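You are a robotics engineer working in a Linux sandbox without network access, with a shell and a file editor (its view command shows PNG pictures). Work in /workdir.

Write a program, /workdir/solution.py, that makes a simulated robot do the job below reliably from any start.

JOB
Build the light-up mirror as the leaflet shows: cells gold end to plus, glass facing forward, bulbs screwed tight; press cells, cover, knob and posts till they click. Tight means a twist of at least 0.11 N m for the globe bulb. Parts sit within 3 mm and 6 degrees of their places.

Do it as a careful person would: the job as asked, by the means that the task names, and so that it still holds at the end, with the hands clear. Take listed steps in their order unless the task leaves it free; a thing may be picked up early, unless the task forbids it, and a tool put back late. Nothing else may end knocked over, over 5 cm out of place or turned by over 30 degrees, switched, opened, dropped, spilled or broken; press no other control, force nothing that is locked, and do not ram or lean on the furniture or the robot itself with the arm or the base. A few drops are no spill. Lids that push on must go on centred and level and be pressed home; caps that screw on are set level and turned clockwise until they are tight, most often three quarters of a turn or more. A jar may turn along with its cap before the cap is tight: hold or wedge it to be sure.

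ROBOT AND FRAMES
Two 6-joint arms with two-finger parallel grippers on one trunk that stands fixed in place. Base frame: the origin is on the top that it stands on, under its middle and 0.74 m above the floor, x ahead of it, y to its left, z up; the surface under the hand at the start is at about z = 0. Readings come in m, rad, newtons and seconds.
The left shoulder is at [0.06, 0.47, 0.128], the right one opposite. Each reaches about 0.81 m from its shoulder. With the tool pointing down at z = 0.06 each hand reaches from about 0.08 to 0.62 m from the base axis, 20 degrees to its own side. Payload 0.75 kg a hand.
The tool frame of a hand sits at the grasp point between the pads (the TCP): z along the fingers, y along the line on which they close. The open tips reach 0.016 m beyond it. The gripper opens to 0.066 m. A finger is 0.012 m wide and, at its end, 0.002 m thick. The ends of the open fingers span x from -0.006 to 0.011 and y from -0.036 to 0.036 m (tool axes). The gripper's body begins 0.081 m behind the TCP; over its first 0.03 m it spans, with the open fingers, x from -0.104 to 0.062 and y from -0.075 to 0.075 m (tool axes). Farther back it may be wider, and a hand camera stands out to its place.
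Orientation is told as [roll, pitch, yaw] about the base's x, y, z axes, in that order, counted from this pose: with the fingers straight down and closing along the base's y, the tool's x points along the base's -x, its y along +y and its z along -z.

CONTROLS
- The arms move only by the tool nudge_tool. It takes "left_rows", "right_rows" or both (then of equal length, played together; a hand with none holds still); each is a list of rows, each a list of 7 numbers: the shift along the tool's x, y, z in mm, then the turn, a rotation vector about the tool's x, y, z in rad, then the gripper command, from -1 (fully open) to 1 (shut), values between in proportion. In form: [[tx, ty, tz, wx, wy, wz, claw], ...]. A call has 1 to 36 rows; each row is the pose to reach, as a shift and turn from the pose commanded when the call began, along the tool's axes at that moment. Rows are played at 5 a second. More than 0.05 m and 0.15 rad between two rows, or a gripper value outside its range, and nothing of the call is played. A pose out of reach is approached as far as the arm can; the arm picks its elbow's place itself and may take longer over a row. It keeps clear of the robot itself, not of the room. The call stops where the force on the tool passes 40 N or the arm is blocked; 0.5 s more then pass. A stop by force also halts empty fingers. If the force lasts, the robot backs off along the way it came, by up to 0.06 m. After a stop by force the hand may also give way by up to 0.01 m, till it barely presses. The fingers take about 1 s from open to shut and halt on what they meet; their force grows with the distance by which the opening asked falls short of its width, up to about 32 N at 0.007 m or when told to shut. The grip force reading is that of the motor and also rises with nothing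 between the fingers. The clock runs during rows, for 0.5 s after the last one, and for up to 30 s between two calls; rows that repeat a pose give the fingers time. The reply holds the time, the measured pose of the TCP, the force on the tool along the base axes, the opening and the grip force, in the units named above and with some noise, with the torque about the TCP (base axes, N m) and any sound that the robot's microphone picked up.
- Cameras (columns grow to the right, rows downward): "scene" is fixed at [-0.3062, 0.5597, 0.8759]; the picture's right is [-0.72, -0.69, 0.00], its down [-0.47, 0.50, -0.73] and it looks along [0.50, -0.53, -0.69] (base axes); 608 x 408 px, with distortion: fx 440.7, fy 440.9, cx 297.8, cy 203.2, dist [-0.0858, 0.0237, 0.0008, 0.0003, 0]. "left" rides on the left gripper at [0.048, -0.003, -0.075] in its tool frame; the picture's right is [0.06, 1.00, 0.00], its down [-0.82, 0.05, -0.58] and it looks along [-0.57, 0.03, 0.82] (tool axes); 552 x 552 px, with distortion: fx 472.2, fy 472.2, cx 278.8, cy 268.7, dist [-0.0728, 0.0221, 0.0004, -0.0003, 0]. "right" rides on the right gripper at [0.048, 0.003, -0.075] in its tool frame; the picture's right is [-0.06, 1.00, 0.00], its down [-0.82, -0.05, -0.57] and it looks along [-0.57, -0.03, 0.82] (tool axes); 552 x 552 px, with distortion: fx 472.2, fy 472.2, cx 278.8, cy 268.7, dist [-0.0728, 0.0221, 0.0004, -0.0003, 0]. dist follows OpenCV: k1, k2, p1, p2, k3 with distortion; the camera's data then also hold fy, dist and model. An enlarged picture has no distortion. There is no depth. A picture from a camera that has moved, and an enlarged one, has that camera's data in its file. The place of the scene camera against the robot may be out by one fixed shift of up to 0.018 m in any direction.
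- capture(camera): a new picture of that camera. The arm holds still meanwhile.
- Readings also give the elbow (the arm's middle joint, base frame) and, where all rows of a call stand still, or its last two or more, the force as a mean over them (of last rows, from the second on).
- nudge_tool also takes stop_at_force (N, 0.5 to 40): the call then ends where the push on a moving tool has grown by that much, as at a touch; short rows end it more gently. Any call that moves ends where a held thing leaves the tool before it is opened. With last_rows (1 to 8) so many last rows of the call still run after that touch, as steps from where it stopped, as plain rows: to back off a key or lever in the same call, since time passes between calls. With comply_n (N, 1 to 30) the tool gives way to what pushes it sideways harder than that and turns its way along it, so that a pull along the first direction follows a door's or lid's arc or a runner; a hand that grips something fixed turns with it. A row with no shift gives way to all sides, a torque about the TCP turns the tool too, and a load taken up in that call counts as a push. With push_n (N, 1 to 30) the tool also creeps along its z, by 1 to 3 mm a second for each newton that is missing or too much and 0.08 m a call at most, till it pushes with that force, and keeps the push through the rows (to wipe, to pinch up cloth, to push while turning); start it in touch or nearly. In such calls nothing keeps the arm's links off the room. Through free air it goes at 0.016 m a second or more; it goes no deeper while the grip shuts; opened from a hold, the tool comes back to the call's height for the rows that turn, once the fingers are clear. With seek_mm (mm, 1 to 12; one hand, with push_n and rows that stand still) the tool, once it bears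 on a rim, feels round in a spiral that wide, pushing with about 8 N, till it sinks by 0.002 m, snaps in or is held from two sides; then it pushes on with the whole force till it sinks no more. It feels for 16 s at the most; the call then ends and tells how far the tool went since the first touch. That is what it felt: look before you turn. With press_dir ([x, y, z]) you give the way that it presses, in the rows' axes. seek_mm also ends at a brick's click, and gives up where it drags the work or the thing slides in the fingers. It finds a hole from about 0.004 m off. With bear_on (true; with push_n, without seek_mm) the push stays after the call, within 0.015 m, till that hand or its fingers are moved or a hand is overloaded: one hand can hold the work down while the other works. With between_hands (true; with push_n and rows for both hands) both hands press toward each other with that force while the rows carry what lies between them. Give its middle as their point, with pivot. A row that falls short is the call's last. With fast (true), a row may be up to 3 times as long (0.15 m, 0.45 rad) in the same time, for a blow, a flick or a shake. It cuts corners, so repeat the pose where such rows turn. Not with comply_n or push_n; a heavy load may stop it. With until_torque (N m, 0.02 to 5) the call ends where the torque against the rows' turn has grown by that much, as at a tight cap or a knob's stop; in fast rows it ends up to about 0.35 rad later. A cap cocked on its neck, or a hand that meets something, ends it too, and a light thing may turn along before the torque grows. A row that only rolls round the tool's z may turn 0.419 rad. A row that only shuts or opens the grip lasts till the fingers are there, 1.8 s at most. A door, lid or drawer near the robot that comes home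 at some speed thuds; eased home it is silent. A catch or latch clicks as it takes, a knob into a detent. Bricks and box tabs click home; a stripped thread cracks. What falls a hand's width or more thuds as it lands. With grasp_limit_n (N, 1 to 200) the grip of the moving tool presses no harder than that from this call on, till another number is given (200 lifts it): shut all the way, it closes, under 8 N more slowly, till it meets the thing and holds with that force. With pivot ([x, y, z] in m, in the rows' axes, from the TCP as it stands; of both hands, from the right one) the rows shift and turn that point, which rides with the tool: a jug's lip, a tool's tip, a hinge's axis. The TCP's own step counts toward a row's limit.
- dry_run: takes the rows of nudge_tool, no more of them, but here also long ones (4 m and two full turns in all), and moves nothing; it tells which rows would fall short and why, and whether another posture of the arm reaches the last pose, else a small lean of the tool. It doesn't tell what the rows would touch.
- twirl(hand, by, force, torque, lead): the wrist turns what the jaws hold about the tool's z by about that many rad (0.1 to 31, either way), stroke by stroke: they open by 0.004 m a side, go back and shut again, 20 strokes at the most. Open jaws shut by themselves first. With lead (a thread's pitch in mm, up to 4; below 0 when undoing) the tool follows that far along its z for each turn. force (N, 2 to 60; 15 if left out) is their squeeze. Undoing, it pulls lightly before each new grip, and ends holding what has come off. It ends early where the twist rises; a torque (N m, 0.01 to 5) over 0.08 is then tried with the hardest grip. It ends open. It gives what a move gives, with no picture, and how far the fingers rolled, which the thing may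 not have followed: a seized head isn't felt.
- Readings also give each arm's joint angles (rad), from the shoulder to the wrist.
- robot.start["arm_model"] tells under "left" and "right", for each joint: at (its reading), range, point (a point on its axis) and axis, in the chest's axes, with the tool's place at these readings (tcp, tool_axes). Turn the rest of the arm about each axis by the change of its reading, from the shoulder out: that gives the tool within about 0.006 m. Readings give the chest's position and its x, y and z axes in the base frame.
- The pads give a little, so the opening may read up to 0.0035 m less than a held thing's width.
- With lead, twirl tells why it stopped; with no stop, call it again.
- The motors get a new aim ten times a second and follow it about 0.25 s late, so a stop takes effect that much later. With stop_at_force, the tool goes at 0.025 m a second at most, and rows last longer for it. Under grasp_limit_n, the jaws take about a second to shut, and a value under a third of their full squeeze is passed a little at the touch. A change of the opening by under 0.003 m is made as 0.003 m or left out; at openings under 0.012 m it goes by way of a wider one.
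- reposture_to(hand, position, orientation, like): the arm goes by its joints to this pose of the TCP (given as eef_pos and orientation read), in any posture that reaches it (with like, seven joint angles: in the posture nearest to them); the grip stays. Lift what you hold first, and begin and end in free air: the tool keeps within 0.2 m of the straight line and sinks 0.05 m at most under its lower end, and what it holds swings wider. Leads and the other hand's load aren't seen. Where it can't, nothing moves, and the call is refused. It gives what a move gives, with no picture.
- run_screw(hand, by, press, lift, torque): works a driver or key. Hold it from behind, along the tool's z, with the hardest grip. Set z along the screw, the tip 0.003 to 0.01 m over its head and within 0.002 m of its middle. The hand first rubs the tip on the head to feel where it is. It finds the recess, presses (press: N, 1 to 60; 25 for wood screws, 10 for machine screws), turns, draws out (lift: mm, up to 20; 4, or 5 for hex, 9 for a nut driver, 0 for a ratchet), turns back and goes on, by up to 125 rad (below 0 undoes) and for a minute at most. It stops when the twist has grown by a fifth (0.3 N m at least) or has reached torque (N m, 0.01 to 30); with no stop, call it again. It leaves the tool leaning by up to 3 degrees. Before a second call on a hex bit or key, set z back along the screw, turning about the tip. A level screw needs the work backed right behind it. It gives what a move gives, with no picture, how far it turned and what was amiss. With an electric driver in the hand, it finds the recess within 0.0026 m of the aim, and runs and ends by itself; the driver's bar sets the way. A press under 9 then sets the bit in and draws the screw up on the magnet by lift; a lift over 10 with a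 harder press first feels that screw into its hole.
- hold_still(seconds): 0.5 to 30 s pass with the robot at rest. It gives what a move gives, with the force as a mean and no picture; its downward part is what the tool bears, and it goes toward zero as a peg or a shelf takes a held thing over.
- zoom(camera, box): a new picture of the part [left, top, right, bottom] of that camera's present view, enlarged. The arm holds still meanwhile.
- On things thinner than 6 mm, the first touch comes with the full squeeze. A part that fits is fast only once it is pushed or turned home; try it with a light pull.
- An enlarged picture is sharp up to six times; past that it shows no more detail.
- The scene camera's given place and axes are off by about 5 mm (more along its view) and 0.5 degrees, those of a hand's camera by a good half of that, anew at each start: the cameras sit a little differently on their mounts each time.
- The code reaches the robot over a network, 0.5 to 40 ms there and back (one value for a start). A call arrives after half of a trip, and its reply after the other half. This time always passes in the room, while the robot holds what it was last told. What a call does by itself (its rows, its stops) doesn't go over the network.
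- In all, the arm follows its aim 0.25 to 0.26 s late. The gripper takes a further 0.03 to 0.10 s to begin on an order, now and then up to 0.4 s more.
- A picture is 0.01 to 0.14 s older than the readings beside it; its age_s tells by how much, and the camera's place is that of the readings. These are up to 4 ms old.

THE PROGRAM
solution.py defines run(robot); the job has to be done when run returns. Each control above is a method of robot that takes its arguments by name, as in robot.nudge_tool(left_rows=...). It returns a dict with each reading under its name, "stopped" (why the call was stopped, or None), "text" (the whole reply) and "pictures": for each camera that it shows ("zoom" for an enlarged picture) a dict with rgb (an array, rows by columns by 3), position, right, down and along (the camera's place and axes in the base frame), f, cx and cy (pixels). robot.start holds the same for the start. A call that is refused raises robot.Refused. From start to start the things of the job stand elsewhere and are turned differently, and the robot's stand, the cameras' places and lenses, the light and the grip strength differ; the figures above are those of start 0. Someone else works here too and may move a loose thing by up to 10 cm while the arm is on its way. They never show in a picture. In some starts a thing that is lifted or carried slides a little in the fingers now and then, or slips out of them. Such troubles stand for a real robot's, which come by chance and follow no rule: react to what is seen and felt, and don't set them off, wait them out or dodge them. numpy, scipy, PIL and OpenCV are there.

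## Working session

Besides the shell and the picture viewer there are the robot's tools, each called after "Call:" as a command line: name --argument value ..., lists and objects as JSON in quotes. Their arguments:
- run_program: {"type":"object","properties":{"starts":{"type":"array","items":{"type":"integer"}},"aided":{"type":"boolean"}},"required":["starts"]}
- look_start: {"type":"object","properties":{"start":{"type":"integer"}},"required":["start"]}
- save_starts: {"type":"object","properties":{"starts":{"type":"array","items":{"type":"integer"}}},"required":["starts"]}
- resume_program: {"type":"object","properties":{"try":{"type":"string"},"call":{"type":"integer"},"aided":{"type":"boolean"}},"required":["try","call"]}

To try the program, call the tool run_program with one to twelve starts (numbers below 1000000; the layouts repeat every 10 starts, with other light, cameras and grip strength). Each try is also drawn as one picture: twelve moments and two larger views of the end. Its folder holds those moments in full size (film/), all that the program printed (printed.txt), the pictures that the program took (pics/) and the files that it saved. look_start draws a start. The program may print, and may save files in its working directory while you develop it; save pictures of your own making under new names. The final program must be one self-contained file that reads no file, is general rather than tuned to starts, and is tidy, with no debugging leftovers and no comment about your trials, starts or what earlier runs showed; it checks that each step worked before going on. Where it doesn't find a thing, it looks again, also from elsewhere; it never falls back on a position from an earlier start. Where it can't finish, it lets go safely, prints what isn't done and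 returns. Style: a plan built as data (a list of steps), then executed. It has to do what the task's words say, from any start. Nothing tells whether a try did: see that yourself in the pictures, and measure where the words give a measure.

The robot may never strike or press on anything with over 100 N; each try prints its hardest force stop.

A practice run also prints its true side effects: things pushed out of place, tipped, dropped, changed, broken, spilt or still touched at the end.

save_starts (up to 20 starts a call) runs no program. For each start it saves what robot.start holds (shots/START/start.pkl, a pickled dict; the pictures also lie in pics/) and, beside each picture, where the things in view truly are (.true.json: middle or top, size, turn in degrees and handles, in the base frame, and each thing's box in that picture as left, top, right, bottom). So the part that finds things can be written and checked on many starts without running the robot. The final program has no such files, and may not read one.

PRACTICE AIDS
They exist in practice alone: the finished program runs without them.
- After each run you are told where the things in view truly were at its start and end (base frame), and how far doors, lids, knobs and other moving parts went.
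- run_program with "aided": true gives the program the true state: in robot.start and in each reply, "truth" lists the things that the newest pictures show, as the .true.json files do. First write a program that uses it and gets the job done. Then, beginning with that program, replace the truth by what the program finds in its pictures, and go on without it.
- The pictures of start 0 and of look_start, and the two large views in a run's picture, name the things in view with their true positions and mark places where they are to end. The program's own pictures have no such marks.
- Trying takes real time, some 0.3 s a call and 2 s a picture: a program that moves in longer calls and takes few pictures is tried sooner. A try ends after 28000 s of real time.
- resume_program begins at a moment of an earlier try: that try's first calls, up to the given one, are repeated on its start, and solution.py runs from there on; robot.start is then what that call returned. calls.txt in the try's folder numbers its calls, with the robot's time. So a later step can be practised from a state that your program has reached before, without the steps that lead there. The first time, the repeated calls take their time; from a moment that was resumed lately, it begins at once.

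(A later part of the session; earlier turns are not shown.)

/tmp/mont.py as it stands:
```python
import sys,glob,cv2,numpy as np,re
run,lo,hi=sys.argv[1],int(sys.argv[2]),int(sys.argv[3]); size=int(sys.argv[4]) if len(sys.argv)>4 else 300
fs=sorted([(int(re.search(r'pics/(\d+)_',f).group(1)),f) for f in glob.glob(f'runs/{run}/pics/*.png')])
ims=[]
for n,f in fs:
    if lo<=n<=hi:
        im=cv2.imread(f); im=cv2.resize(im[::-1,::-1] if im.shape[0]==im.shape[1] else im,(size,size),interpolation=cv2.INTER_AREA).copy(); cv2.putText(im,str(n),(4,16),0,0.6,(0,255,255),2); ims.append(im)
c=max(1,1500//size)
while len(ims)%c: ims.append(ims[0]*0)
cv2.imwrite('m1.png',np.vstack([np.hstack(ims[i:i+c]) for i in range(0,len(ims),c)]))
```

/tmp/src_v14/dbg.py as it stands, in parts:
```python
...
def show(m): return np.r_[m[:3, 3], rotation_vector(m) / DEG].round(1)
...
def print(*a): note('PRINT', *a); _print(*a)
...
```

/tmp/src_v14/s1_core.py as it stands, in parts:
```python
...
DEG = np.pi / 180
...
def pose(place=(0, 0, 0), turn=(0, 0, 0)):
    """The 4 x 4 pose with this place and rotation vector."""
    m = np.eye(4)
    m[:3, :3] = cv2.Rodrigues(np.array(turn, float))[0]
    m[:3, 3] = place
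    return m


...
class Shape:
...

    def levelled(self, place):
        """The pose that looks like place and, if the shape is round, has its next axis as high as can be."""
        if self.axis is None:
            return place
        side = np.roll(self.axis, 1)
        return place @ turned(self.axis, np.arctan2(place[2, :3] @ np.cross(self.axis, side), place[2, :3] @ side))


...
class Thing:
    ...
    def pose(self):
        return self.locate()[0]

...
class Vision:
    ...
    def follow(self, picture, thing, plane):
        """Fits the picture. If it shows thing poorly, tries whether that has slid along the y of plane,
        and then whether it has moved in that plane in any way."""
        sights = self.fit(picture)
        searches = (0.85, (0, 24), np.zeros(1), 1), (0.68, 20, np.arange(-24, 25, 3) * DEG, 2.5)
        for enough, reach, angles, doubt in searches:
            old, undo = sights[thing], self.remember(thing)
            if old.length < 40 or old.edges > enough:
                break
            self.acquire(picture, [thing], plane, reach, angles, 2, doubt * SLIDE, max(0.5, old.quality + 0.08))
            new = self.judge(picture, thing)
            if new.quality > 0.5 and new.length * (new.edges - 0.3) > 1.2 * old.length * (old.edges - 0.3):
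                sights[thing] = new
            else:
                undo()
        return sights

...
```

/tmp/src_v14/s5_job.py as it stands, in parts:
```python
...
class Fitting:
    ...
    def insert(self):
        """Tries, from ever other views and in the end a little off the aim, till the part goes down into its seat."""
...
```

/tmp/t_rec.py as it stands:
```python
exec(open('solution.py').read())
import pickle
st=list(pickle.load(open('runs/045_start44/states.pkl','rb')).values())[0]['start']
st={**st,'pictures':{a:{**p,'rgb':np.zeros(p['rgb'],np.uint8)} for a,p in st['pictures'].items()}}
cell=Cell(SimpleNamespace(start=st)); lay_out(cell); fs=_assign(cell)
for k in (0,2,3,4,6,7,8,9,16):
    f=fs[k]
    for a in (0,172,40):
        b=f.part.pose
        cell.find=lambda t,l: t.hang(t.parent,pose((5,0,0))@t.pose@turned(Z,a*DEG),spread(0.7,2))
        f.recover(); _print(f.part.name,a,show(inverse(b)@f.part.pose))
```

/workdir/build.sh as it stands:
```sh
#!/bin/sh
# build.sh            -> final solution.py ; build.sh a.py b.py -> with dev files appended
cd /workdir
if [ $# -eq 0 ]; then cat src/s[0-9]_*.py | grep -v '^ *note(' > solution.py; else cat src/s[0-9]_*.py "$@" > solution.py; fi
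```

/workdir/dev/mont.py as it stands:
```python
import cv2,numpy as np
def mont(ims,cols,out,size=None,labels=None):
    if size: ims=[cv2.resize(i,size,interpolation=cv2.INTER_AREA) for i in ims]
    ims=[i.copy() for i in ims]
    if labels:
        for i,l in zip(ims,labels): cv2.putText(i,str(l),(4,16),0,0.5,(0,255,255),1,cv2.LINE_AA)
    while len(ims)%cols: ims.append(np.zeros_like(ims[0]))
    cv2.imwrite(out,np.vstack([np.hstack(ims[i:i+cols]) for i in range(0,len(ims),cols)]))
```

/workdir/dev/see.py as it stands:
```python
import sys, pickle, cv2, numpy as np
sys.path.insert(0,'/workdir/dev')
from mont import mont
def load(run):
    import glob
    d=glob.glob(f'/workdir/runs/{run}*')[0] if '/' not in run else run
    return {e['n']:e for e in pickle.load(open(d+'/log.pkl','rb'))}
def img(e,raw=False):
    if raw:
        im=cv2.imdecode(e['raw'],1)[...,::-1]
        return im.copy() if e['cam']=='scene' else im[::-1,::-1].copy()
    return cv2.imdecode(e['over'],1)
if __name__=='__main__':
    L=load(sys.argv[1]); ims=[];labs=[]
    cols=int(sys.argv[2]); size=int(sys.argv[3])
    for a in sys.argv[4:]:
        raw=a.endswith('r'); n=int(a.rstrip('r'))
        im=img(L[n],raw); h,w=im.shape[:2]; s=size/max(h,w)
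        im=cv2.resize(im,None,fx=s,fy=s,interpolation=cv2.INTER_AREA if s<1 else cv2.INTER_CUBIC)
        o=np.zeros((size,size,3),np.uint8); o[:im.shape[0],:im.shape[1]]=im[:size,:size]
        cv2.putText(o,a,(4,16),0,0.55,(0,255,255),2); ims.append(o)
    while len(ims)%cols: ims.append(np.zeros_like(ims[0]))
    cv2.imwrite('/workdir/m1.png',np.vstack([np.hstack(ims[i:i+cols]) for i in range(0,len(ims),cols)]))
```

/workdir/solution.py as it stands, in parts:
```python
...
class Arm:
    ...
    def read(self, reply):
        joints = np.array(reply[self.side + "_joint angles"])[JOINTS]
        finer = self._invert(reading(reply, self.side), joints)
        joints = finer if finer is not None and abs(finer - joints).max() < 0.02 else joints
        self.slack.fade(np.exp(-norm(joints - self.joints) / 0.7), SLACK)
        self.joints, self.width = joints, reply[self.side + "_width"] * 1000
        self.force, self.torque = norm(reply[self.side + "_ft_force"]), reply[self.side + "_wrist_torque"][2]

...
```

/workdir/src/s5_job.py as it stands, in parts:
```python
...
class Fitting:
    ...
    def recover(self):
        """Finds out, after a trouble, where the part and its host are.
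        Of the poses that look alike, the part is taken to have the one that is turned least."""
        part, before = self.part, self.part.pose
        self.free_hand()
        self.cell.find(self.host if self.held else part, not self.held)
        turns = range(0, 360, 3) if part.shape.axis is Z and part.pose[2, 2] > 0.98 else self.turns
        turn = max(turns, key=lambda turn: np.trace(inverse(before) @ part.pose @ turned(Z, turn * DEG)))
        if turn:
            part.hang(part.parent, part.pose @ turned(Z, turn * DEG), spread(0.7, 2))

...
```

Call:
run_program --starts '[130,131,132,133,134,135,136,137,138,139,140,141]'

```text
start 130: the program ran to its end; ended at 1968 s after 1091 calls; force stops 0; side effects: none; picture: runs/046_start130/film.png
truly, at the start (base frame, m): mirror panel middle [0.176, 0.325, 0.066], turned -6.0 degrees; bulb rail middle [0.163, 0.202, 0.04], turned -6.0 degrees; round magnifier middle [0.17, 0.264, 0.055], turned -6.0 degrees; blue cell middle [0.153, -0.197, 0.031], turned -90.0 degrees; blue cell middle [0.153, -0.283, 0.031], turned -90.0 degrees; battery cover middle [0.079, -0.205, 0.033], turned -90.0 degrees; dimmer knob middle [0.079, -0.295, 0.031], turned -90.0 degrees; grooved post middle [0.085, 0.272, 0.084], turned -96.0 degrees; grooved post middle [0.254, 0.255, 0.084], turned -96.0 degrees; globe bulb middle [0.212, -0.2, 0.035], turned -90.0 degrees; globe bulb middle [0.212, -0.28, 0.035], turned -90.0 degrees; globe bulb middle [0.272, -0.2, 0.035], turned -90.0 degrees; globe bulb middle [0.272, -0.28, 0.035], turned -90.0 degrees; frame holder middle [0.17, 0.264, 0.012], turned -96.0 degrees; bulb holder middle [0.167, -0.24, 0.014], turned -90.0 degrees
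truly, at the end (base frame, m): mirror panel middle [0.222, -0.001, 0.09], turned -90.0 degrees; bulb rail middle [0.221, 0.0, 0.166], turned -90.0 degrees; round magnifier middle [0.146, -0.092, 0.055], turned -90.0 degrees; battery cover middle [0.151, 0.062, 0.035], turned -90.0 degrees; dimmer knob middle [0.146, -0.03, 0.039], turned -89.0 degrees; grooved post middle [0.221, 0.1, 0.084], turned -90.0 degrees; grooved post middle [0.221, -0.1, 0.084], turned -90.0 degrees; globe bulb middle [0.222, 0.093, 0.194], turned -90.0 degrees; globe bulb middle [0.221, 0.031, 0.194], turned -89.0 degrees; globe bulb middle [0.221, -0.031, 0.194], turned -90.0 degrees; globe bulb middle [0.221, -0.093, 0.194], turned -89.0 degrees; frame holder middle [0.169, 0.265, 0.012], turned -96.0 degrees; bulb holder middle [0.163, -0.244, 0.014], turned -91.0 degrees; mirror leaflet middle [0.434, 0.016, 0.133], turned -93.0 degrees
the mirror is built

start 131: the program ran to its end; ended at 1909 s after 1032 calls; force stops 0; side effects: none; picture: runs/046_start131/film.png
truly, at the start (base frame, m): mirror panel middle [0.161, 0.341, 0.066], turned 13.0 degrees; bulb rail middle [0.189, 0.22, 0.04], turned 13.0 degrees; round magnifier middle [0.175, 0.28, 0.055], turned 13.0 degrees; blue cell middle [0.158, -0.219, 0.031], turned -92.0 degrees; blue cell middle [0.154, -0.305, 0.031], turned -92.0 degrees; battery cover middle [0.083, -0.223, 0.033], turned -92.0 degrees; dimmer knob middle [0.079, -0.313, 0.031], turned -92.0 degrees; grooved post middle [0.092, 0.261, 0.084], turned -77.0 degrees; grooved post middle [0.258, 0.299, 0.084], turned -77.0 degrees; globe bulb middle [0.216, -0.224, 0.035], turned -92.0 degrees; globe bulb middle [0.213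, -0.304, 0.035], turned -92.0 degrees; globe bulb middle [0.276, -0.227, 0.035], turned -92.0 degrees; globe bulb middle [0.273, -0.307, 0.035], turned -92.0 degrees; bulb holder middle [0.169, -0.262, 0.014], turned -92.0 degrees; frame holder middle [0.175, 0.28, 0.012], turned -77.0 degrees
truly, at the end (base frame, m): mirror panel middle [0.22, -0.002, 0.09], turned -90.0 degrees; bulb rail middle [0.22, -0.001, 0.166], turned -90.0 degrees; round magnifier middle [0.145, -0.093, 0.055], turned -90.0 degrees; battery cover middle [0.151, 0.061, 0.035], turned -90.0 degrees; dimmer knob middle [0.145, -0.031, 0.039], turned -78.0 degrees; grooved post middle [0.221, 0.099, 0.084], turned -90.0 degrees; grooved post middle [0.22, -0.101, 0.084], turned -90.0 degrees; globe bulb middle [0.221, 0.092, 0.194], turned -91.0 degrees; globe bulb middle [0.221, 0.03, 0.194], turned -90.0 degrees; globe bulb middle [0.22, -0.032, 0.194], turned -104.0 degrees; globe bulb middle [0.22, -0.094, 0.194], turned -90.0 degrees; frame holder middle [0.175, 0.281, 0.012], turned -77.0 degrees; bulb holder middle [0.165, -0.266, 0.014], turned -94.0 degrees
the mirror is built

start 132: the program ran to its end; ended at 1931 s after 1035 calls; force stops 0; side effects: none; picture: runs/046_start132/film.png
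truly, at the start (base frame, m): mirror panel middle [0.184, 0.314, 0.066], turned -6.0 degrees; bulb rail middle [0.171, 0.19, 0.04], turned -6.0 degrees; round magnifier middle [0.178, 0.252, 0.055], turned -6.0 degrees; blue cell middle [0.166, -0.229, 0.031], turned -90.0 degrees; blue cell middle [0.165, -0.315, 0.031], turned -90.0 degrees; battery cover middle [0.091, -0.237, 0.033], turned -90.0 degrees; dimmer knob middle [0.091, -0.327, 0.031], turned -90.0 degrees; grooved post middle [0.093, 0.261, 0.084], turned -96.0 degrees; grooved post middle [0.262, 0.243, 0.084], turned -96.0 degrees; globe bulb middle [0.224, -0.233, 0.035], turned -90.0 degrees; globe bulb middle [0.224, -0.313, 0.035], turned -90.0 degrees; globe bulb middle [0.284, -0.233, 0.035], turned -90.0 degrees; globe bulb middle [0.284, -0.313, 0.035], turned -90.0 degrees; bulb holder middle [0.179, -0.272, 0.014], turned -90.0 degrees; frame holder middle [0.178, 0.252, 0.012], turned -96.0 degrees
truly, at the end (base frame, m): mirror panel middle [0.22, -0.001, 0.09], turned -90.0 degrees; bulb rail middle [0.22, -0.002, 0.166], turned -90.0 degrees; round magnifier middle [0.145, -0.093, 0.055], turned -90.0 degrees; battery cover middle [0.151, 0.061, 0.035], turned -90.0 degrees; dimmer knob middle [0.145, -0.031, 0.039], turned -90.0 degrees; grooved post middle [0.221, 0.099, 0.084], turned -90.0 degrees; grooved post middle [0.22, -0.101, 0.084], turned -90.0 degrees; globe bulb middle [0.221, 0.091, 0.194], turned -90.0 degrees; globe bulb middle [0.221, 0.029, 0.194], turned -90.0 degrees; globe bulb middle [0.22, -0.033, 0.194], turned -90.0 degrees; globe bulb middle [0.22, -0.095, 0.194], turned -105.0 degrees; bulb holder middle [0.177, -0.274, 0.014], turned -91.0 degrees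; frame holder middle [0.177, 0.253, 0.012], turned -96.0 degrees
the mirror is built

start 133: the program ran to its end; ended at 1943 s after 1082 calls; force stops 0; side effects: none; picture: runs/046_start133/film.png
truly, at the start (base frame, m): mirror panel middle [0.147, 0.311, 0.066], turned 2.0 degrees; bulb rail middle [0.15, 0.187, 0.04], turned 2.0 degrees; round magnifier middle [0.149, 0.249, 0.055], turned 2.0 degrees; blue cell middle [0.163, -0.211, 0.031], turned -96.0 degrees; blue cell middle [0.154, -0.297, 0.031], turned -96.0 degrees; battery cover middle [0.088, -0.212, 0.033], turned -96.0 degrees; dimmer knob middle [0.079, -0.301, 0.031], turned -96.0 degrees; grooved post middle [0.064, 0.246, 0.084], turned -88.0 degrees; grooved post middle [0.234, 0.251, 0.084], turned -88.0 degrees; globe bulb middle [0.221, -0.22, 0.035], turned -96.0 degrees; globe bulb middle [0.212, -0.3, 0.035], turned -96.0 degrees; globe bulb middle [0.28, -0.226, 0.035], turned -96.0 degrees; globe bulb middle [0.272, -0.306, 0.035], turned -96.0 degrees; mirror leaflet middle [0.442, -0.003, 0.133], turned -90.0 degrees; mirror plinth middle [0.176, 0.0, 0.021], turned -90.0 degrees; bulb holder middle [0.172, -0.255, 0.014], turned -96.0 degrees
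truly, at the end (base frame, m): mirror panel middle [0.221, -0.001, 0.09], turned -90.0 degrees; bulb rail middle [0.221, -0.001, 0.166], turned -91.0 degrees; round magnifier middle [0.145, -0.092, 0.055], turned -91.0 degrees; battery cover middle [0.151, 0.062, 0.035], turned -90.0 degrees; dimmer knob middle [0.146, -0.03, 0.039], turned -90.0 degrees; grooved post middle [0.221, 0.1, 0.084], turned -90.0 degrees; grooved post middle [0.22, -0.1, 0.084], turned -90.0 degrees; globe bulb middle [0.222, 0.092, 0.194], turned -90.0 degrees; globe bulb middle [0.221, 0.03, 0.194], turned -90.0 degrees; globe bulb middle [0.22, -0.032, 0.194], turned -90.0 degrees; globe bulb middle [0.22, -0.094, 0.194], turned -90.0 degrees; bulb holder middle [0.17, -0.258, 0.014], turned -96.0 degrees; frame holder middle [0.148, 0.25, 0.012], turned -88.0 degrees
the mirror is built

start 134: the program ran to its end; ended at 1894 s after 1040 calls; force stops 0; side effects: none; picture: runs/046_start134/film.png
truly, at the start (base frame, m): mirror panel middle [0.146, 0.301, 0.066], turned -4.0 degrees; bulb rail middle [0.137, 0.177, 0.04], turned -4.0 degrees; round magnifier middle [0.141, 0.239, 0.055], turned -4.0 degrees; blue cell middle [0.169, -0.218, 0.031], turned -95.0 degrees; blue cell middle [0.162, -0.303, 0.031], turned -95.0 degrees; battery cover middle [0.094, -0.219, 0.033], turned -95.0 degrees; dimmer knob middle [0.087, -0.309, 0.031], turned -95.0 degrees; grooved post middle [0.057, 0.245, 0.084], turned -94.0 degrees; grooved post middle [0.226, 0.233, 0.084], turned -94.0 degrees; globe bulb middle [0.227, -0.225, 0.035], turned -95.0 degrees; globe bulb middle [0.22, -0.305, 0.035], turned -95.0 degrees; globe bulb middle [0.287, -0.23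, 0.035], turned -95.0 degrees; globe bulb middle [0.28, -0.31, 0.035], turned -95.0 degrees; bulb holder middle [0.179, -0.262, 0.014], turned -95.0 degrees; frame holder middle [0.141, 0.239, 0.012], turned -94.0 degrees; mirror leaflet middle [0.435, -0.001, 0.133], turned -90.0 degrees
truly, at the end (base frame, m): mirror panel middle [0.221, -0.001, 0.09], turned -90.0 degrees; bulb rail middle [0.221, -0.001, 0.166], turned -90.0 degrees; round magnifier middle [0.145, -0.093, 0.055], turned -90.0 degrees; battery cover middle [0.151, 0.062, 0.035], turned -90.0 degrees; dimmer knob middle [0.146, -0.03, 0.039], turned -90.0 degrees; grooved post middle [0.221, 0.1, 0.084], turned -90.0 degrees; grooved post middle [0.221, -0.1, 0.084], turned -90.0 degrees; globe bulb middle [0.221, 0.092, 0.194], turned -91.0 degrees; globe bulb middle [0.221, 0.03, 0.194], turned -90.0 degrees; globe bulb middle [0.221, -0.032, 0.194], turned -90.0 degrees; globe bulb middle [0.22, -0.094, 0.194], turned -89.0 degrees; bulb holder middle [0.176, -0.264, 0.014], turned -95.0 degrees; frame holder middle [0.141, 0.24, 0.012], turned -94.0 degrees
the mirror is built

start 135: the program ran to its end; ended at 1868 s after 1023 calls; force stops 0; side effects: none; picture: runs/046_start135/film.png
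truly, at the start (base frame, m): mirror panel middle [0.155, 0.338, 0.066], turned 16.0 degrees; bulb rail middle [0.189, 0.219, 0.04], turned 16.0 degrees; round magnifier middle [0.172, 0.278, 0.055], turned 16.0 degrees; blue cell middle [0.16, -0.224, 0.031], turned -86.0 degrees; blue cell middle [0.166, -0.31, 0.031], turned -86.0 degrees; battery cover middle [0.086, -0.238, 0.033], turned -86.0 degrees; dimmer knob middle [0.093, -0.327, 0.031], turned -86.0 degrees; grooved post middle [0.09, 0.255, 0.084], turned -74.0 degrees; grooved post middle [0.254, 0.302, 0.084], turned -74.0 degrees; globe bulb middle [0.219, -0.222, 0.035], turned -86.0 degrees; globe bulb middle [0.225, -0.302, 0.035], turned -86.0 degrees; globe bulb middle [0.278, -0.218, 0.035], turned -86.0 degrees; globe bulb middle [0.284, -0.298, 0.035], turned -86.0 degrees; bulb holder middle [0.177, -0.266, 0.014], turned -86.0 degrees; frame holder middle [0.172, 0.278, 0.012], turned -74.0 degrees; mirror leaflet middle [0.439, -0.005, 0.133], turned -90.0 degrees
truly, at the end (base frame, m): mirror panel middle [0.22, -0.002, 0.09], turned -90.0 degrees; bulb rail middle [0.22, -0.002, 0.166], turned -90.0 degrees; round magnifier middle [0.145, -0.093, 0.055], turned -90.0 degrees; battery cover middle [0.15, 0.061, 0.035], turned -90.0 degrees; dimmer knob middle [0.145, -0.031, 0.039], turned -89.0 degrees; grooved post middle [0.22, 0.099, 0.084], turned -90.0 degrees; grooved post middle [0.22, -0.101, 0.084], turned -90.0 degrees; globe bulb middle [0.22, 0.091, 0.194], turned -90.0 degrees; globe bulb middle [0.22, 0.029, 0.194], turned -90.0 degrees; globe bulb middle [0.22, -0.033, 0.194], turned -90.0 degrees; globe bulb middle [0.22, -0.095, 0.194], turned -90.0 degrees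; frame holder middle [0.172, 0.279, 0.012], turned -74.0 degrees; bulb holder middle [0.173, -0.27, 0.014], turned -87.0 degrees
the mirror is built

start 136: the program ran to its end; ended at 1883 s after 1049 calls; force stops 0; side effects: none; picture: runs/046_start136/film.png
truly, at the start (base frame, m): mirror panel middle [0.147, 0.334, 0.066], turned 20.0 degrees; bulb rail middle [0.189, 0.217, 0.04], turned 20.0 degrees; round magnifier middle [0.168, 0.275, 0.055], turned 20.0 degrees; blue cell middle [0.168, -0.198, 0.031], turned -94.0 degrees; blue cell middle [0.162, -0.284, 0.031], turned -94.0 degrees; battery cover middle [0.093, -0.201, 0.033], turned -94.0 degrees; dimmer knob middle [0.087, -0.29, 0.031], turned -94.0 degrees; grooved post middle [0.088, 0.247, 0.084], turned -70.0 degrees; grooved post middle [0.248, 0.304, 0.084], turned -70.0 degrees; globe bulb middle [0.226, -0.205, 0.035], turned -94.0 degrees; globe bulb middle [0.221, -0.285, 0.035], turned -94.0 degrees; globe bulb middle [0.286, -0.209, 0.035], turned -94.0 degrees; globe bulb middle [0.28, -0.289, 0.035], turned -94.0 degrees; bulb holder middle [0.179, -0.242, 0.014], turned -94.0 degrees; frame holder middle [0.168, 0.275, 0.012], turned -70.0 degrees; mirror plinth middle [0.176, 0.0, 0.021], turned -90.0 degrees
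truly, at the end (base frame, m): mirror panel middle [0.221, -0.001, 0.09], turned -90.0 degrees; bulb rail middle [0.221, -0.001, 0.166], turned -91.0 degrees; round magnifier middle [0.146, -0.091, 0.055], turned -90.0 degrees; battery cover middle [0.151, 0.062, 0.035], turned -90.0 degrees; dimmer knob middle [0.146, -0.03, 0.039], turned -90.0 degrees; grooved post middle [0.221, 0.1, 0.084], turned -90.0 degrees; grooved post middle [0.221, -0.1, 0.084], turned -90.0 degrees; globe bulb middle [0.222, 0.092, 0.194], turned -90.0 degrees; globe bulb middle [0.221, 0.03, 0.194], turned -90.0 degrees; globe bulb middle [0.221, -0.032, 0.194], turned -90.0 degrees; globe bulb middle [0.22, -0.094, 0.194], turned -90.0 degrees; frame holder middle [0.168, 0.276, 0.012], turned -70.0 degrees; bulb holder middle [0.173, -0.246, 0.014], turned -95.0 degrees
the mirror is built

start 137: the program ran to its end; ended at 2011 s after 1082 calls; force stops 0; side effects: none; picture: runs/046_start137/film.png
truly, at the start (base frame, m): mirror panel middle [0.17, 0.326, 0.066], turned 4.0 degrees; bulb rail middle [0.18, 0.202, 0.04], turned 4.0 degrees; round magnifier middle [0.175, 0.264, 0.055], turned 4.0 degrees; blue cell middle [0.165, -0.209, 0.031], turned -96.0 degrees; blue cell middle [0.156, -0.295, 0.031], turned -96.0 degrees; battery cover middle [0.09, -0.21, 0.033], turned -96.0 degrees; dimmer knob middle [0.081, -0.299, 0.031], turned -96.0 degrees; grooved post middle [0.09, 0.257, 0.084], turned -86.0 degrees; grooved post middle [0.26, 0.27, 0.084], turned -86.0 degrees; globe bulb middle [0.223, -0.218, 0.035], turned -96.0 degrees; globe bulb middle [0.215, -0.298, 0.035], turned -96.0 degrees; globe bulb middle [0.283, -0.225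, 0.035], turned -96.0 degrees; globe bulb middle [0.274, -0.304, 0.035], turned -96.0 degrees; bulb holder middle [0.174, -0.254, 0.014], turned -96.0 degrees; frame holder middle [0.175, 0.264, 0.012], turned -86.0 degrees
truly, at the end (base frame, m): mirror panel middle [0.222, -0.001, 0.09], turned -90.0 degrees; bulb rail middle [0.222, -0.001, 0.166], turned -90.0 degrees; round magnifier middle [0.147, -0.093, 0.055], turned -90.0 degrees; battery cover middle [0.152, 0.062, 0.035], turned -90.0 degrees; dimmer knob middle [0.147, -0.03, 0.039], turned -90.0 degrees; grooved post middle [0.222, 0.1, 0.084], turned -90.0 degrees; grooved post middle [0.222, -0.1, 0.084], turned -90.0 degrees; globe bulb middle [0.222, 0.092, 0.194], turned -90.0 degrees; globe bulb middle [0.222, 0.03, 0.194], turned -90.0 degrees; globe bulb middle [0.222, -0.032, 0.194], turned -90.0 degrees; globe bulb middle [0.222, -0.094, 0.194], turned -89.0 degrees; frame holder middle [0.174, 0.265, 0.012], turned -86.0 degrees; bulb holder middle [0.171, -0.257, 0.014], turned -97.0 degrees; mirror leaflet middle [0.443, 0.014, 0.133], turned -88.0 degrees
the mirror is built

start 138: the program ran to its end; ended at 1954 s after 1076 calls; force stops 0; side effects: none; picture: runs/046_start138/film.png
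truly, at the start (base frame, m): mirror panel middle [0.183, 0.333, 0.066], turned -2.0 degrees; bulb rail middle [0.178, 0.209, 0.04], turned -2.0 degrees; round magnifier middle [0.18, 0.271, 0.055], turned -2.0 degrees; blue cell middle [0.163, -0.231, 0.031], turned -89.0 degrees; blue cell middle [0.165, -0.317, 0.031], turned -89.0 degrees; battery cover middle [0.089, -0.24, 0.033], turned -89.0 degrees; dimmer knob middle [0.091, -0.33, 0.031], turned -89.0 degrees; grooved post middle [0.096, 0.274, 0.084], turned -92.0 degrees; grooved post middle [0.265, 0.268, 0.084], turned -92.0 degrees; globe bulb middle [0.222, -0.232, 0.035], turned -89.0 degrees; globe bulb middle [0.224, -0.312, 0.035], turned -89.0 degrees; globe bulb middle [0.282, -0.231, 0.035], turned -89.0 degrees; globe bulb middle [0.284, -0.311, 0.035], turned -89.0 degrees; bulb holder middle [0.178, -0.273, 0.014], turned -89.0 degrees; frame holder middle [0.18, 0.271, 0.012], turned -92.0 degrees
truly, at the end (base frame, m): mirror panel middle [0.22, -0.002, 0.09], turned -90.0 degrees; bulb rail middle [0.221, -0.001, 0.166], turned -90.0 degrees; round magnifier middle [0.145, -0.093, 0.055], turned -90.0 degrees; battery cover middle [0.151, 0.061, 0.035], turned -90.0 degrees; dimmer knob middle [0.145, -0.031, 0.039], turned -89.0 degrees; grooved post middle [0.221, 0.099, 0.084], turned -90.0 degrees; grooved post middle [0.22, -0.101, 0.084], turned -90.0 degrees; globe bulb middle [0.221, 0.092, 0.194], turned -91.0 degrees; globe bulb middle [0.221, 0.03, 0.194], turned -90.0 degrees; globe bulb middle [0.22, -0.032, 0.194], turned -90.0 degrees; globe bulb middle [0.22, -0.094, 0.194], turned -90.0 degrees; frame holder middle [0.18, 0.272, 0.012], turned -92.0 degrees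; bulb holder middle [0.177, -0.276, 0.014], turned -89.0 degrees; mirror leaflet middle [0.436, 0.007, 0.133], turned -91.0 degrees
the mirror is built

start 139: the program ran to its end; ended at 2104 s after 1099 calls; force stops 0; side effects: none; picture: runs/046_start139/film.png
truly, at the start (base frame, m): mirror panel middle [0.158, 0.306, 0.066], turned -7.0 degrees; bulb rail middle [0.143, 0.183, 0.04], turned -7.0 degrees; round magnifier middle [0.151, 0.244, 0.055], turned -7.0 degrees; blue cell middle [0.168, -0.224, 0.031], turned -90.0 degrees; blue cell middle [0.168, -0.31, 0.031], turned -90.0 degrees; battery cover middle [0.094, -0.231, 0.033], turned -90.0 degrees; dimmer knob middle [0.093, -0.321, 0.031], turned -90.0 degrees; grooved post middle [0.066, 0.254, 0.084], turned -97.0 degrees; grooved post middle [0.235, 0.234, 0.084], turned -97.0 degrees; globe bulb middle [0.227, -0.227, 0.035], turned -90.0 degrees; globe bulb middle [0.226, -0.307, 0.035], turned -90.0 degrees; globe bulb middle [0.287, -0.228, 0.035], turned -90.0 degrees; globe bulb middle [0.286, -0.308, 0.035], turned -90.0 degrees; bulb holder middle [0.181, -0.267, 0.014], turned -90.0 degrees; frame holder middle [0.151, 0.244, 0.012], turned -97.0 degrees; mirror leaflet middle [0.434, 0.005, 0.133], turned -90.0 degrees
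truly, at the end (base frame, m): mirror panel middle [0.221, -0.002, 0.09], turned -90.0 degrees; bulb rail middle [0.221, -0.002, 0.166], turned -91.0 degrees; round magnifier middle [0.145, -0.093, 0.055], turned -91.0 degrees; battery cover middle [0.151, 0.061, 0.035], turned -90.0 degrees; dimmer knob middle [0.145, -0.031, 0.039], turned -105.0 degrees; grooved post middle [0.221, 0.099, 0.084], turned -91.0 degrees; grooved post middle [0.22, -0.101, 0.084], turned -90.0 degrees; globe bulb middle [0.222, 0.091, 0.194], turned -91.0 degrees; globe bulb middle [0.221, 0.029, 0.194], turned -90.0 degrees; globe bulb middle [0.22, -0.033, 0.194], turned -90.0 degrees; globe bulb middle [0.22, -0.095, 0.194], turned -90.0 degrees; bulb holder middle [0.178, -0.27, 0.014], turned -91.0 degrees; frame holder middle [0.151, 0.245, 0.012], turned -97.0 degrees
cell: the right arm was stopped
the mirror is built

start 140: the program ran to its end; ended at 1984 s after 1088 calls; force stops 0; side effects: none; picture: runs/046_start140/film.png
truly, at the start (base frame, m): mirror panel middle [0.176, 0.325, 0.066], turned -6.0 degrees; bulb rail middle [0.163, 0.202, 0.04], turned -6.0 degrees; round magnifier middle [0.17, 0.264, 0.055], turned -6.0 degrees; blue cell middle [0.153, -0.197, 0.031], turned -90.0 degrees; blue cell middle [0.153, -0.283, 0.031], turned -90.0 degrees; battery cover middle [0.079, -0.205, 0.033], turned -90.0 degrees; dimmer knob middle [0.079, -0.295, 0.031], turned -90.0 degrees; grooved post middle [0.085, 0.272, 0.084], turned -96.0 degrees; grooved post middle [0.254, 0.255, 0.084], turned -96.0 degrees; globe bulb middle [0.212, -0.2, 0.035], turned -90.0 degrees; globe bulb middle [0.212, -0.28, 0.035], turned -90.0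 degrees; globe bulb middle [0.272, -0.2, 0.035], turned -90.0 degrees; globe bulb middle [0.272, -0.28, 0.035], turned -90.0 degrees; frame holder middle [0.17, 0.264, 0.012], turned -96.0 degrees; bulb holder middle [0.167, -0.24, 0.014], turned -90.0 degrees
truly, at the end (base frame, m): mirror panel middle [0.222, -0.002, 0.09], turned -90.0 degrees; bulb rail middle [0.221, -0.001, 0.166], turned -91.0 degrees; round magnifier middle [0.145, -0.092, 0.055], turned -90.0 degrees; battery cover middle [0.151, 0.062, 0.035], turned -90.0 degrees; dimmer knob middle [0.146, -0.03, 0.039], turned -90.0 degrees; grooved post middle [0.222, 0.099, 0.084], turned -90.0 degrees; grooved post middle [0.22, -0.101, 0.084], turned -91.0 degrees; globe bulb middle [0.222, 0.092, 0.194], turned -91.0 degrees; globe bulb middle [0.221, 0.03, 0.194], turned -90.0 degrees; globe bulb middle [0.221, -0.032, 0.194], turned -148.0 degrees; globe bulb middle [0.22, -0.094, 0.194], turned -90.0 degrees; frame holder middle [0.169, 0.265, 0.012], turned -96.0 degrees; bulb holder middle [0.164, -0.244, 0.014], turned -91.0 degrees; mirror leaflet middle [0.434, 0.016, 0.133], turned -93.0 degrees
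the mirror is built

start 141: the program ran to its end; ended at 1940 s after 1077 calls; force stops 0; side effects: none; picture: runs/046_start141/film.png
truly, at the start (base frame, m): mirror panel middle [0.161, 0.341, 0.066], turned 13.0 degrees; bulb rail middle [0.189, 0.22, 0.04], turned 13.0 degrees; round magnifier middle [0.175, 0.28, 0.055], turned 13.0 degrees; blue cell middle [0.158, -0.219, 0.031], turned -92.0 degrees; blue cell middle [0.154, -0.305, 0.031], turned -92.0 degrees; battery cover middle [0.083, -0.223, 0.033], turned -92.0 degrees; dimmer knob middle [0.079, -0.313, 0.031], turned -92.0 degrees; grooved post middle [0.092, 0.261, 0.084], turned -77.0 degrees; grooved post middle [0.258, 0.299, 0.084], turned -77.0 degrees; globe bulb middle [0.216, -0.224, 0.035], turned -92.0 degrees; globe bulb middle [0.213, -0.304, 0.035], turned -92.0 degrees; globe bulb middle [0.276, -0.227, 0.035], turned -92.0 degrees; globe bulb middle [0.273, -0.307, 0.035], turned -92.0 degrees; bulb holder middle [0.169, -0.262, 0.014], turned -92.0 degrees; frame holder middle [0.175, 0.28, 0.012], turned -77.0 degrees
truly, at the end (base frame, m): mirror panel middle [0.22, -0.001, 0.09], turned -90.0 degrees; bulb rail middle [0.221, -0.001, 0.166], turned -90.0 degrees; round magnifier middle [0.146, -0.092, 0.055], turned -89.0 degrees; battery cover middle [0.151, 0.062, 0.035], turned -90.0 degrees; dimmer knob middle [0.146, -0.03, 0.039], turned -90.0 degrees; grooved post middle [0.22, 0.1, 0.084], turned -90.0 degrees; grooved post middle [0.221, -0.1, 0.084], turned -90.0 degrees; globe bulb middle [0.221, 0.092, 0.194], turned -91.0 degrees; globe bulb middle [0.221, 0.03, 0.194], turned -88.0 degrees; globe bulb middle [0.22, -0.032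, 0.194], turned -90.0 degrees; globe bulb middle [0.22, -0.094, 0.194], turned -89.0 degrees; frame holder middle [0.175, 0.281, 0.012], turned -77.0 degrees; bulb holder middle [0.168, -0.264, 0.014], turned -93.0 degrees
the mirror is built
```

```bash
cd /workdir; python - <<'E'
import pickle,cv2,numpy as np,sys
sys.path.insert(0,'dev')
from see import *
L=load('045_start62'); ims=[]
for n,e in L.items():
    if e['tag']=='3knob' and e['cam']!='scene':
        p=[p for nm,p,_,_ in e['things'] if nm=='knob']
        if not p: continue
        q=np.linalg.inv(e['pose'])@p[0]@[0,0,10,1]; px=q[:2]/q[2]*e['f']+e['c']; r=int(24*e['f']/q[2])
        im=cv2.imdecode(e['raw'],1)[...,::-1]; x,y=px.astype(int)
        if r>45 and r<x<im.shape[1]-r and r<y<im.shape[0]-r: ims.append(cv2.resize(im[y-r:y+r,x-r:x+r][::-1,::-1],(300,300),interpolation=cv2.INTER_CUBIC))
ims=ims[::max(1,len(ims)//8)][:8]
while len(ims)%4: ims.append(ims[0]*0)
cv2.imwrite('m1.png',np.vstack([np.hstack(ims[i:i+4]) for i in range(0,len(ims),4)]))
E
```

```text
(no output)
```

View /workdir/m1.png

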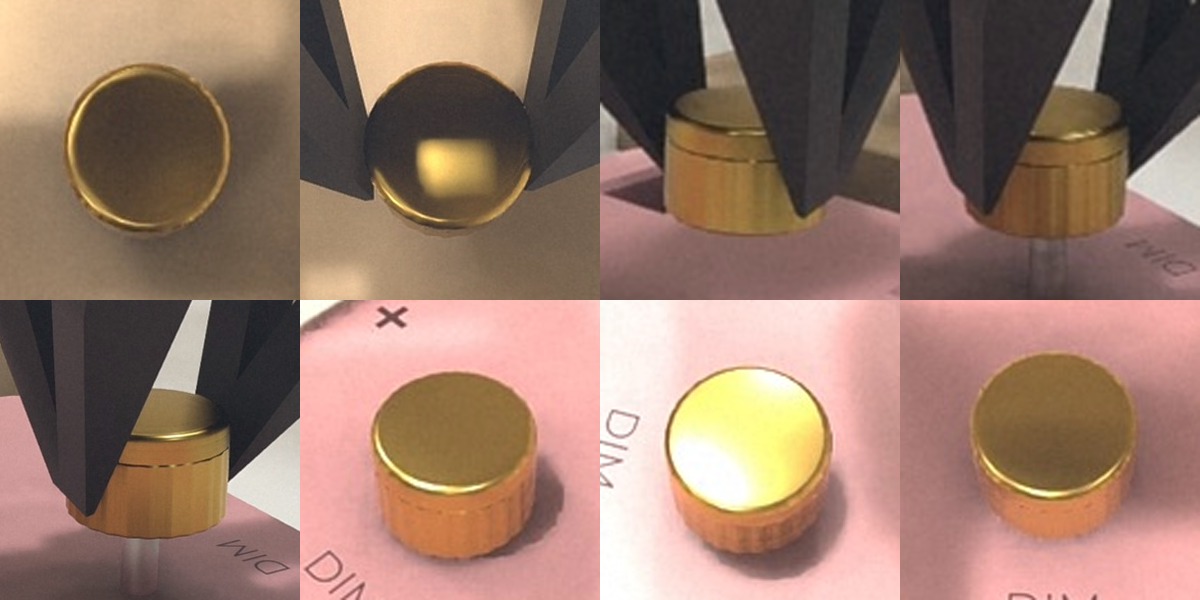

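View /workdir/runs/046_start139/film.png

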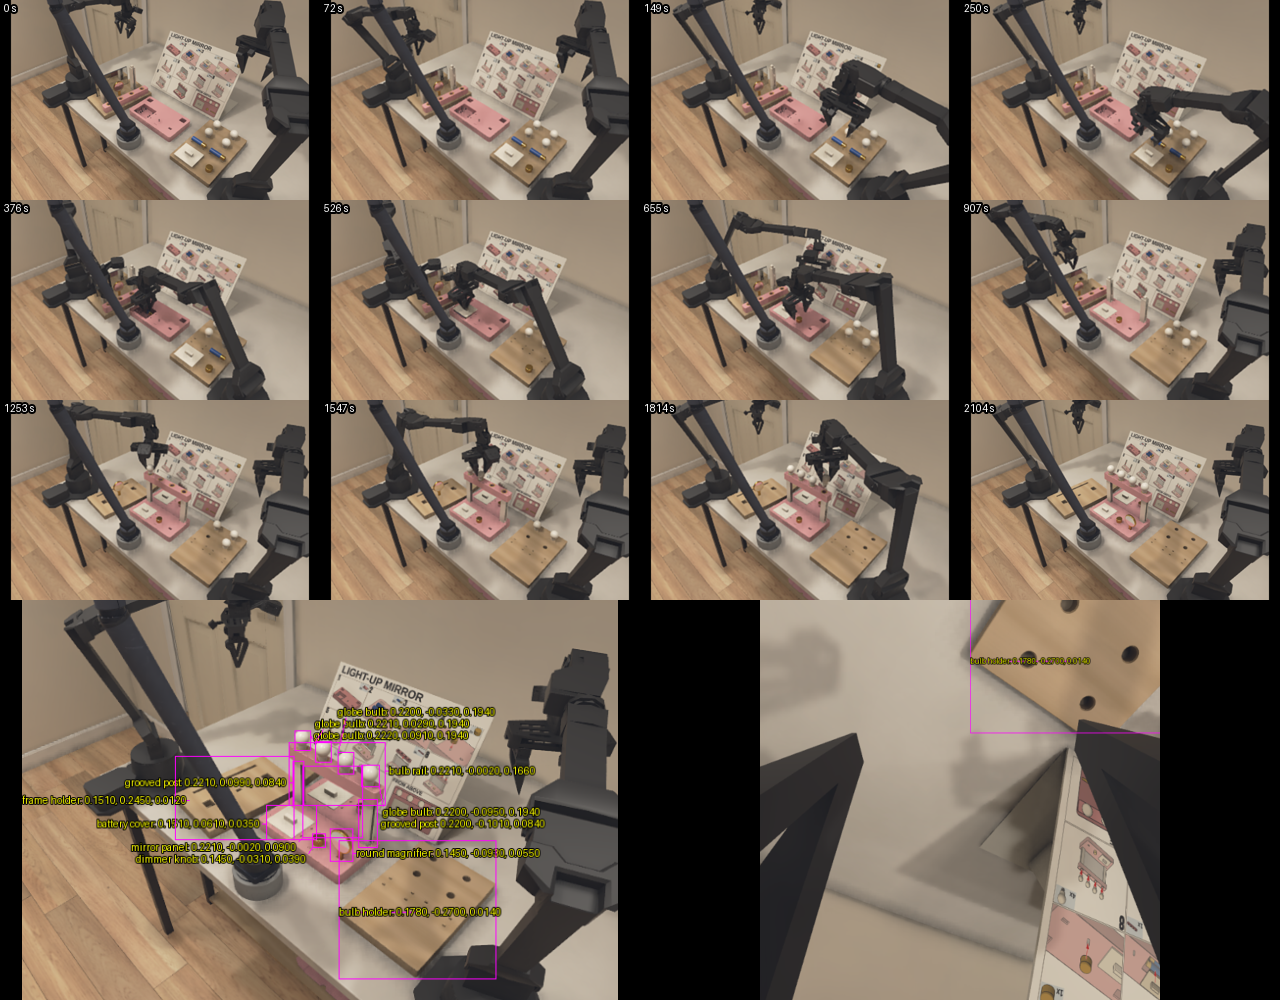

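```bash
cd /workdir; python - <<'E'
import sys; sys.path.insert(0,'dev'); from sub import *
sub(k,'''        searches = (0.85, (0, 24), np.zeros(1), 1), (0.68, 20, np.arange(-24, 25, 3) * DEG, 2.5)
        for enough, reach, angles, doubt in searches:
''','''        turns = np.zeros(1) if thing.shape.round_about(thing.pose, plane[:3, 2]) else np.arange(-24, 25, 3) * DEG
        for enough, reach, angles, doubt in ((0.85, (0, 24), np.zeros(1), 1), (0.68, 20, turns, 2.5)):
''')
sub(k,'''    def levelled(self, place):
''','''    def round_about(self, place, direction):
        """Whether, at that pose, a turn about this direction does not show."""
        return self.axis is not None and abs(direction @ place[:3, :3] @ self.axis) > 0.98

    def levelled(self, place):
''')
sub(j,'turns = range(0, 360, 3) if part.shape.axis is Z and part.pose[2, 2] > 0.98 else self.turns','turns = range(0, 360, 3) if part.shape.axis is Z and part.shape.round_about(part.pose, Z) else self.turns')
E
sed -n 1,150p src/s1_core.py | sed -n 60,150p; sh build.sh src/dbg.py; export OMP_NUM_THREADS=1 OPENBLAS_NUM_THREADS=1; python /tmp/t_rec.py | grep -i 'knob\|cell'; grep -n "follow(" src/s*.py
```

```text
    m = pose(place)
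    m[:3, :3] = u @ v
    return m


def inverse(m):
    out = np.eye(4)
    out[:3, :3] = m[:3, :3].T
    out[:3, 3] = -m[:3, :3].T @ m[:3, 3]
    return out


def apply(m, points):
    return np.asarray(points, float) @ m[:3, :3].T + m[:3, 3]


def rotation_vector(m):
    return cv2.Rodrigues(np.ascontiguousarray(m[:3, :3]))[0].ravel()


def partly(motion, share):
    return pose(motion[:3, 3] * share, rotation_vector(motion) * share)


def unit(v):
    return v / norm(v)


def adjoint(m):
    """Takes a small (shift, turn) in the axes of m to the same motion about the world's origin."""
    x, y, z = m[:3, 3]
    out = np.zeros((6, 6))
    out[:3, :3] = out[3:, 3:] = m[:3, :3]
    out[:3, 3:] = np.array([[0, -z, y], [z, 0, -x], [-y, x, 0]]) @ m[:3, :3]
    return out


def grid(reach, step):
    """Shifts along x and y, up to reach (one number or two)."""
    xs, ys = (np.arange(-r, r + step / 2, step) for r in np.ones(2) * reach)
    return np.stack(np.meshgrid(xs, ys, [0]), -1).reshape(-1, 3)


def spread(shift, turn):
    """Six standard deviations from a shift in mm and a turn in degrees (one or three of each)."""
    return np.r_[np.ones(3) * shift, np.ones(3) * turn * DEG]


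# ---------------------------------------------------------------- shapes

class Solid:
    """A convex body that hides what lies behind it, except through the openings in its top."""

    def __init__(self, corners, openings=()):
        self.corners = np.array(corners, float)
        self.faces = np.unique(ConvexHull(self.corners).equations.round(6), axis=0)
        self.openings = np.array(openings, float).reshape(-1, 4)

    def gap(self, points):
        return (points @ self.faces[:, :3].T + self.faces[:, 3]).max(-1)

    def hides(self, eye, points):
        at_eye = self.faces[:, :3] @ eye + self.faces[:, 3] + 0.35
        rate = (points - eye) @ self.faces[:, :3].T
        crossing = -at_eye / np.where(abs(rate) < 1e-9, 1e-9, rate)
        enter = np.where(rate < -1e-9, crossing, 0).max(1).clip(0)
        leave = np.where(rate < -1e-9, 1, crossing).min(1).clip(None, 1)
        hidden = enter < leave
        entry = eye + enter[:, None] * (points - eye)
        for opening in self.openings:
            within = [(abs(p[:, :2] - opening[:2]) < opening[2:] + 0.2).all(1) for p in (entry, points)]
            hidden &= ~(within[0] & within[1])
        return hidden


def unhidden(eye, points, bodies):
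    """Which points no body hides from eye. A body is a pose with a list of solids."""
    free = np.ones(len(points), bool)
    for place, solids in bodies:
        to_body = inverse(place)
        own_eye, ends = apply(to_body, eye), apply(to_body, points)
        for solid in solids:
            free[free] = ~solid.hides(own_eye, ends[free])
    return free


def split_like(sets, mask):
    """Cuts a mask of the stacked sets into one for each."""
    return np.split(mask, np.cumsum([len(points) for points in sets])[:-1])


cell 0 [5. 0. 0. 0. 0. 0.]
cell 172 [  5.   0.   0.   0.   0. 172.]
cell 40 [-5.  -0.7  0.   0.   0.  40. ]
knob 0 [5. 0. 0. 0. 0. 0.]
knob 172 [5. 0. 0. 0. 0. 1.]
knob 40 [ 5.  -0.1  0.   0.   0.   1. ]
src/s1_core.py:673:    def follow(self, picture, thing, plane):
src/s1_core.py:709:        sights = self.follow(picture, thing, pads)
src/s5_job.py:357:        sight = self.vision.follow(self.vision.snap(arm.camera), part, pose(part.middle))[part]
```

```bash
cd /workdir && sh build.sh && python /tmp/unused.py; awk 'length>120' solution.py; grep -n "note(\|DBG" solution.py; wc solution.py; diff solution.py /tmp/final_v14.py
```

```text
def run
undefined set()
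  2274  13759 113786 solution.py
245,248d244
<     def round_about(self, place, direction):
<         """Whether, at that pose, a turn about this direction does not show."""
<         return self.axis is not None and abs(direction @ place[:3, :3] @ self.axis) > 0.98
< 
677,678c673,674
<         turns = np.zeros(1) if thing.shape.round_about(thing.pose, plane[:3, 2]) else np.arange(-24, 25, 3) * DEG
<         for enough, reach, angles, doubt in ((0.85, (0, 24), np.zeros(1), 1), (0.68, 20, turns, 2.5)):
---
>         searches = (0.85, (0, 24), np.zeros(1), 1), (0.68, 20, np.arange(-24, 25, 3) * DEG, 2.5)
>         for enough, reach, angles, doubt in searches:
1825c1821
<         turns = range(0, 360, 3) if part.shape.axis is Z and part.shape.round_about(part.pose, Z) else self.turns
---
>         turns = range(0, 360, 3) if part.shape.axis is Z and part.pose[2, 2] > 0.98 else self.turns
```

```bash
cd /workdir && cp solution.py /tmp/final_v15.py && rm -rf /tmp/src_v15 && cp -r src /tmp/src_v15 && python -c "import ast;ast.parse(open('solution.py').read());print('ok')"
```

```text
ok
```

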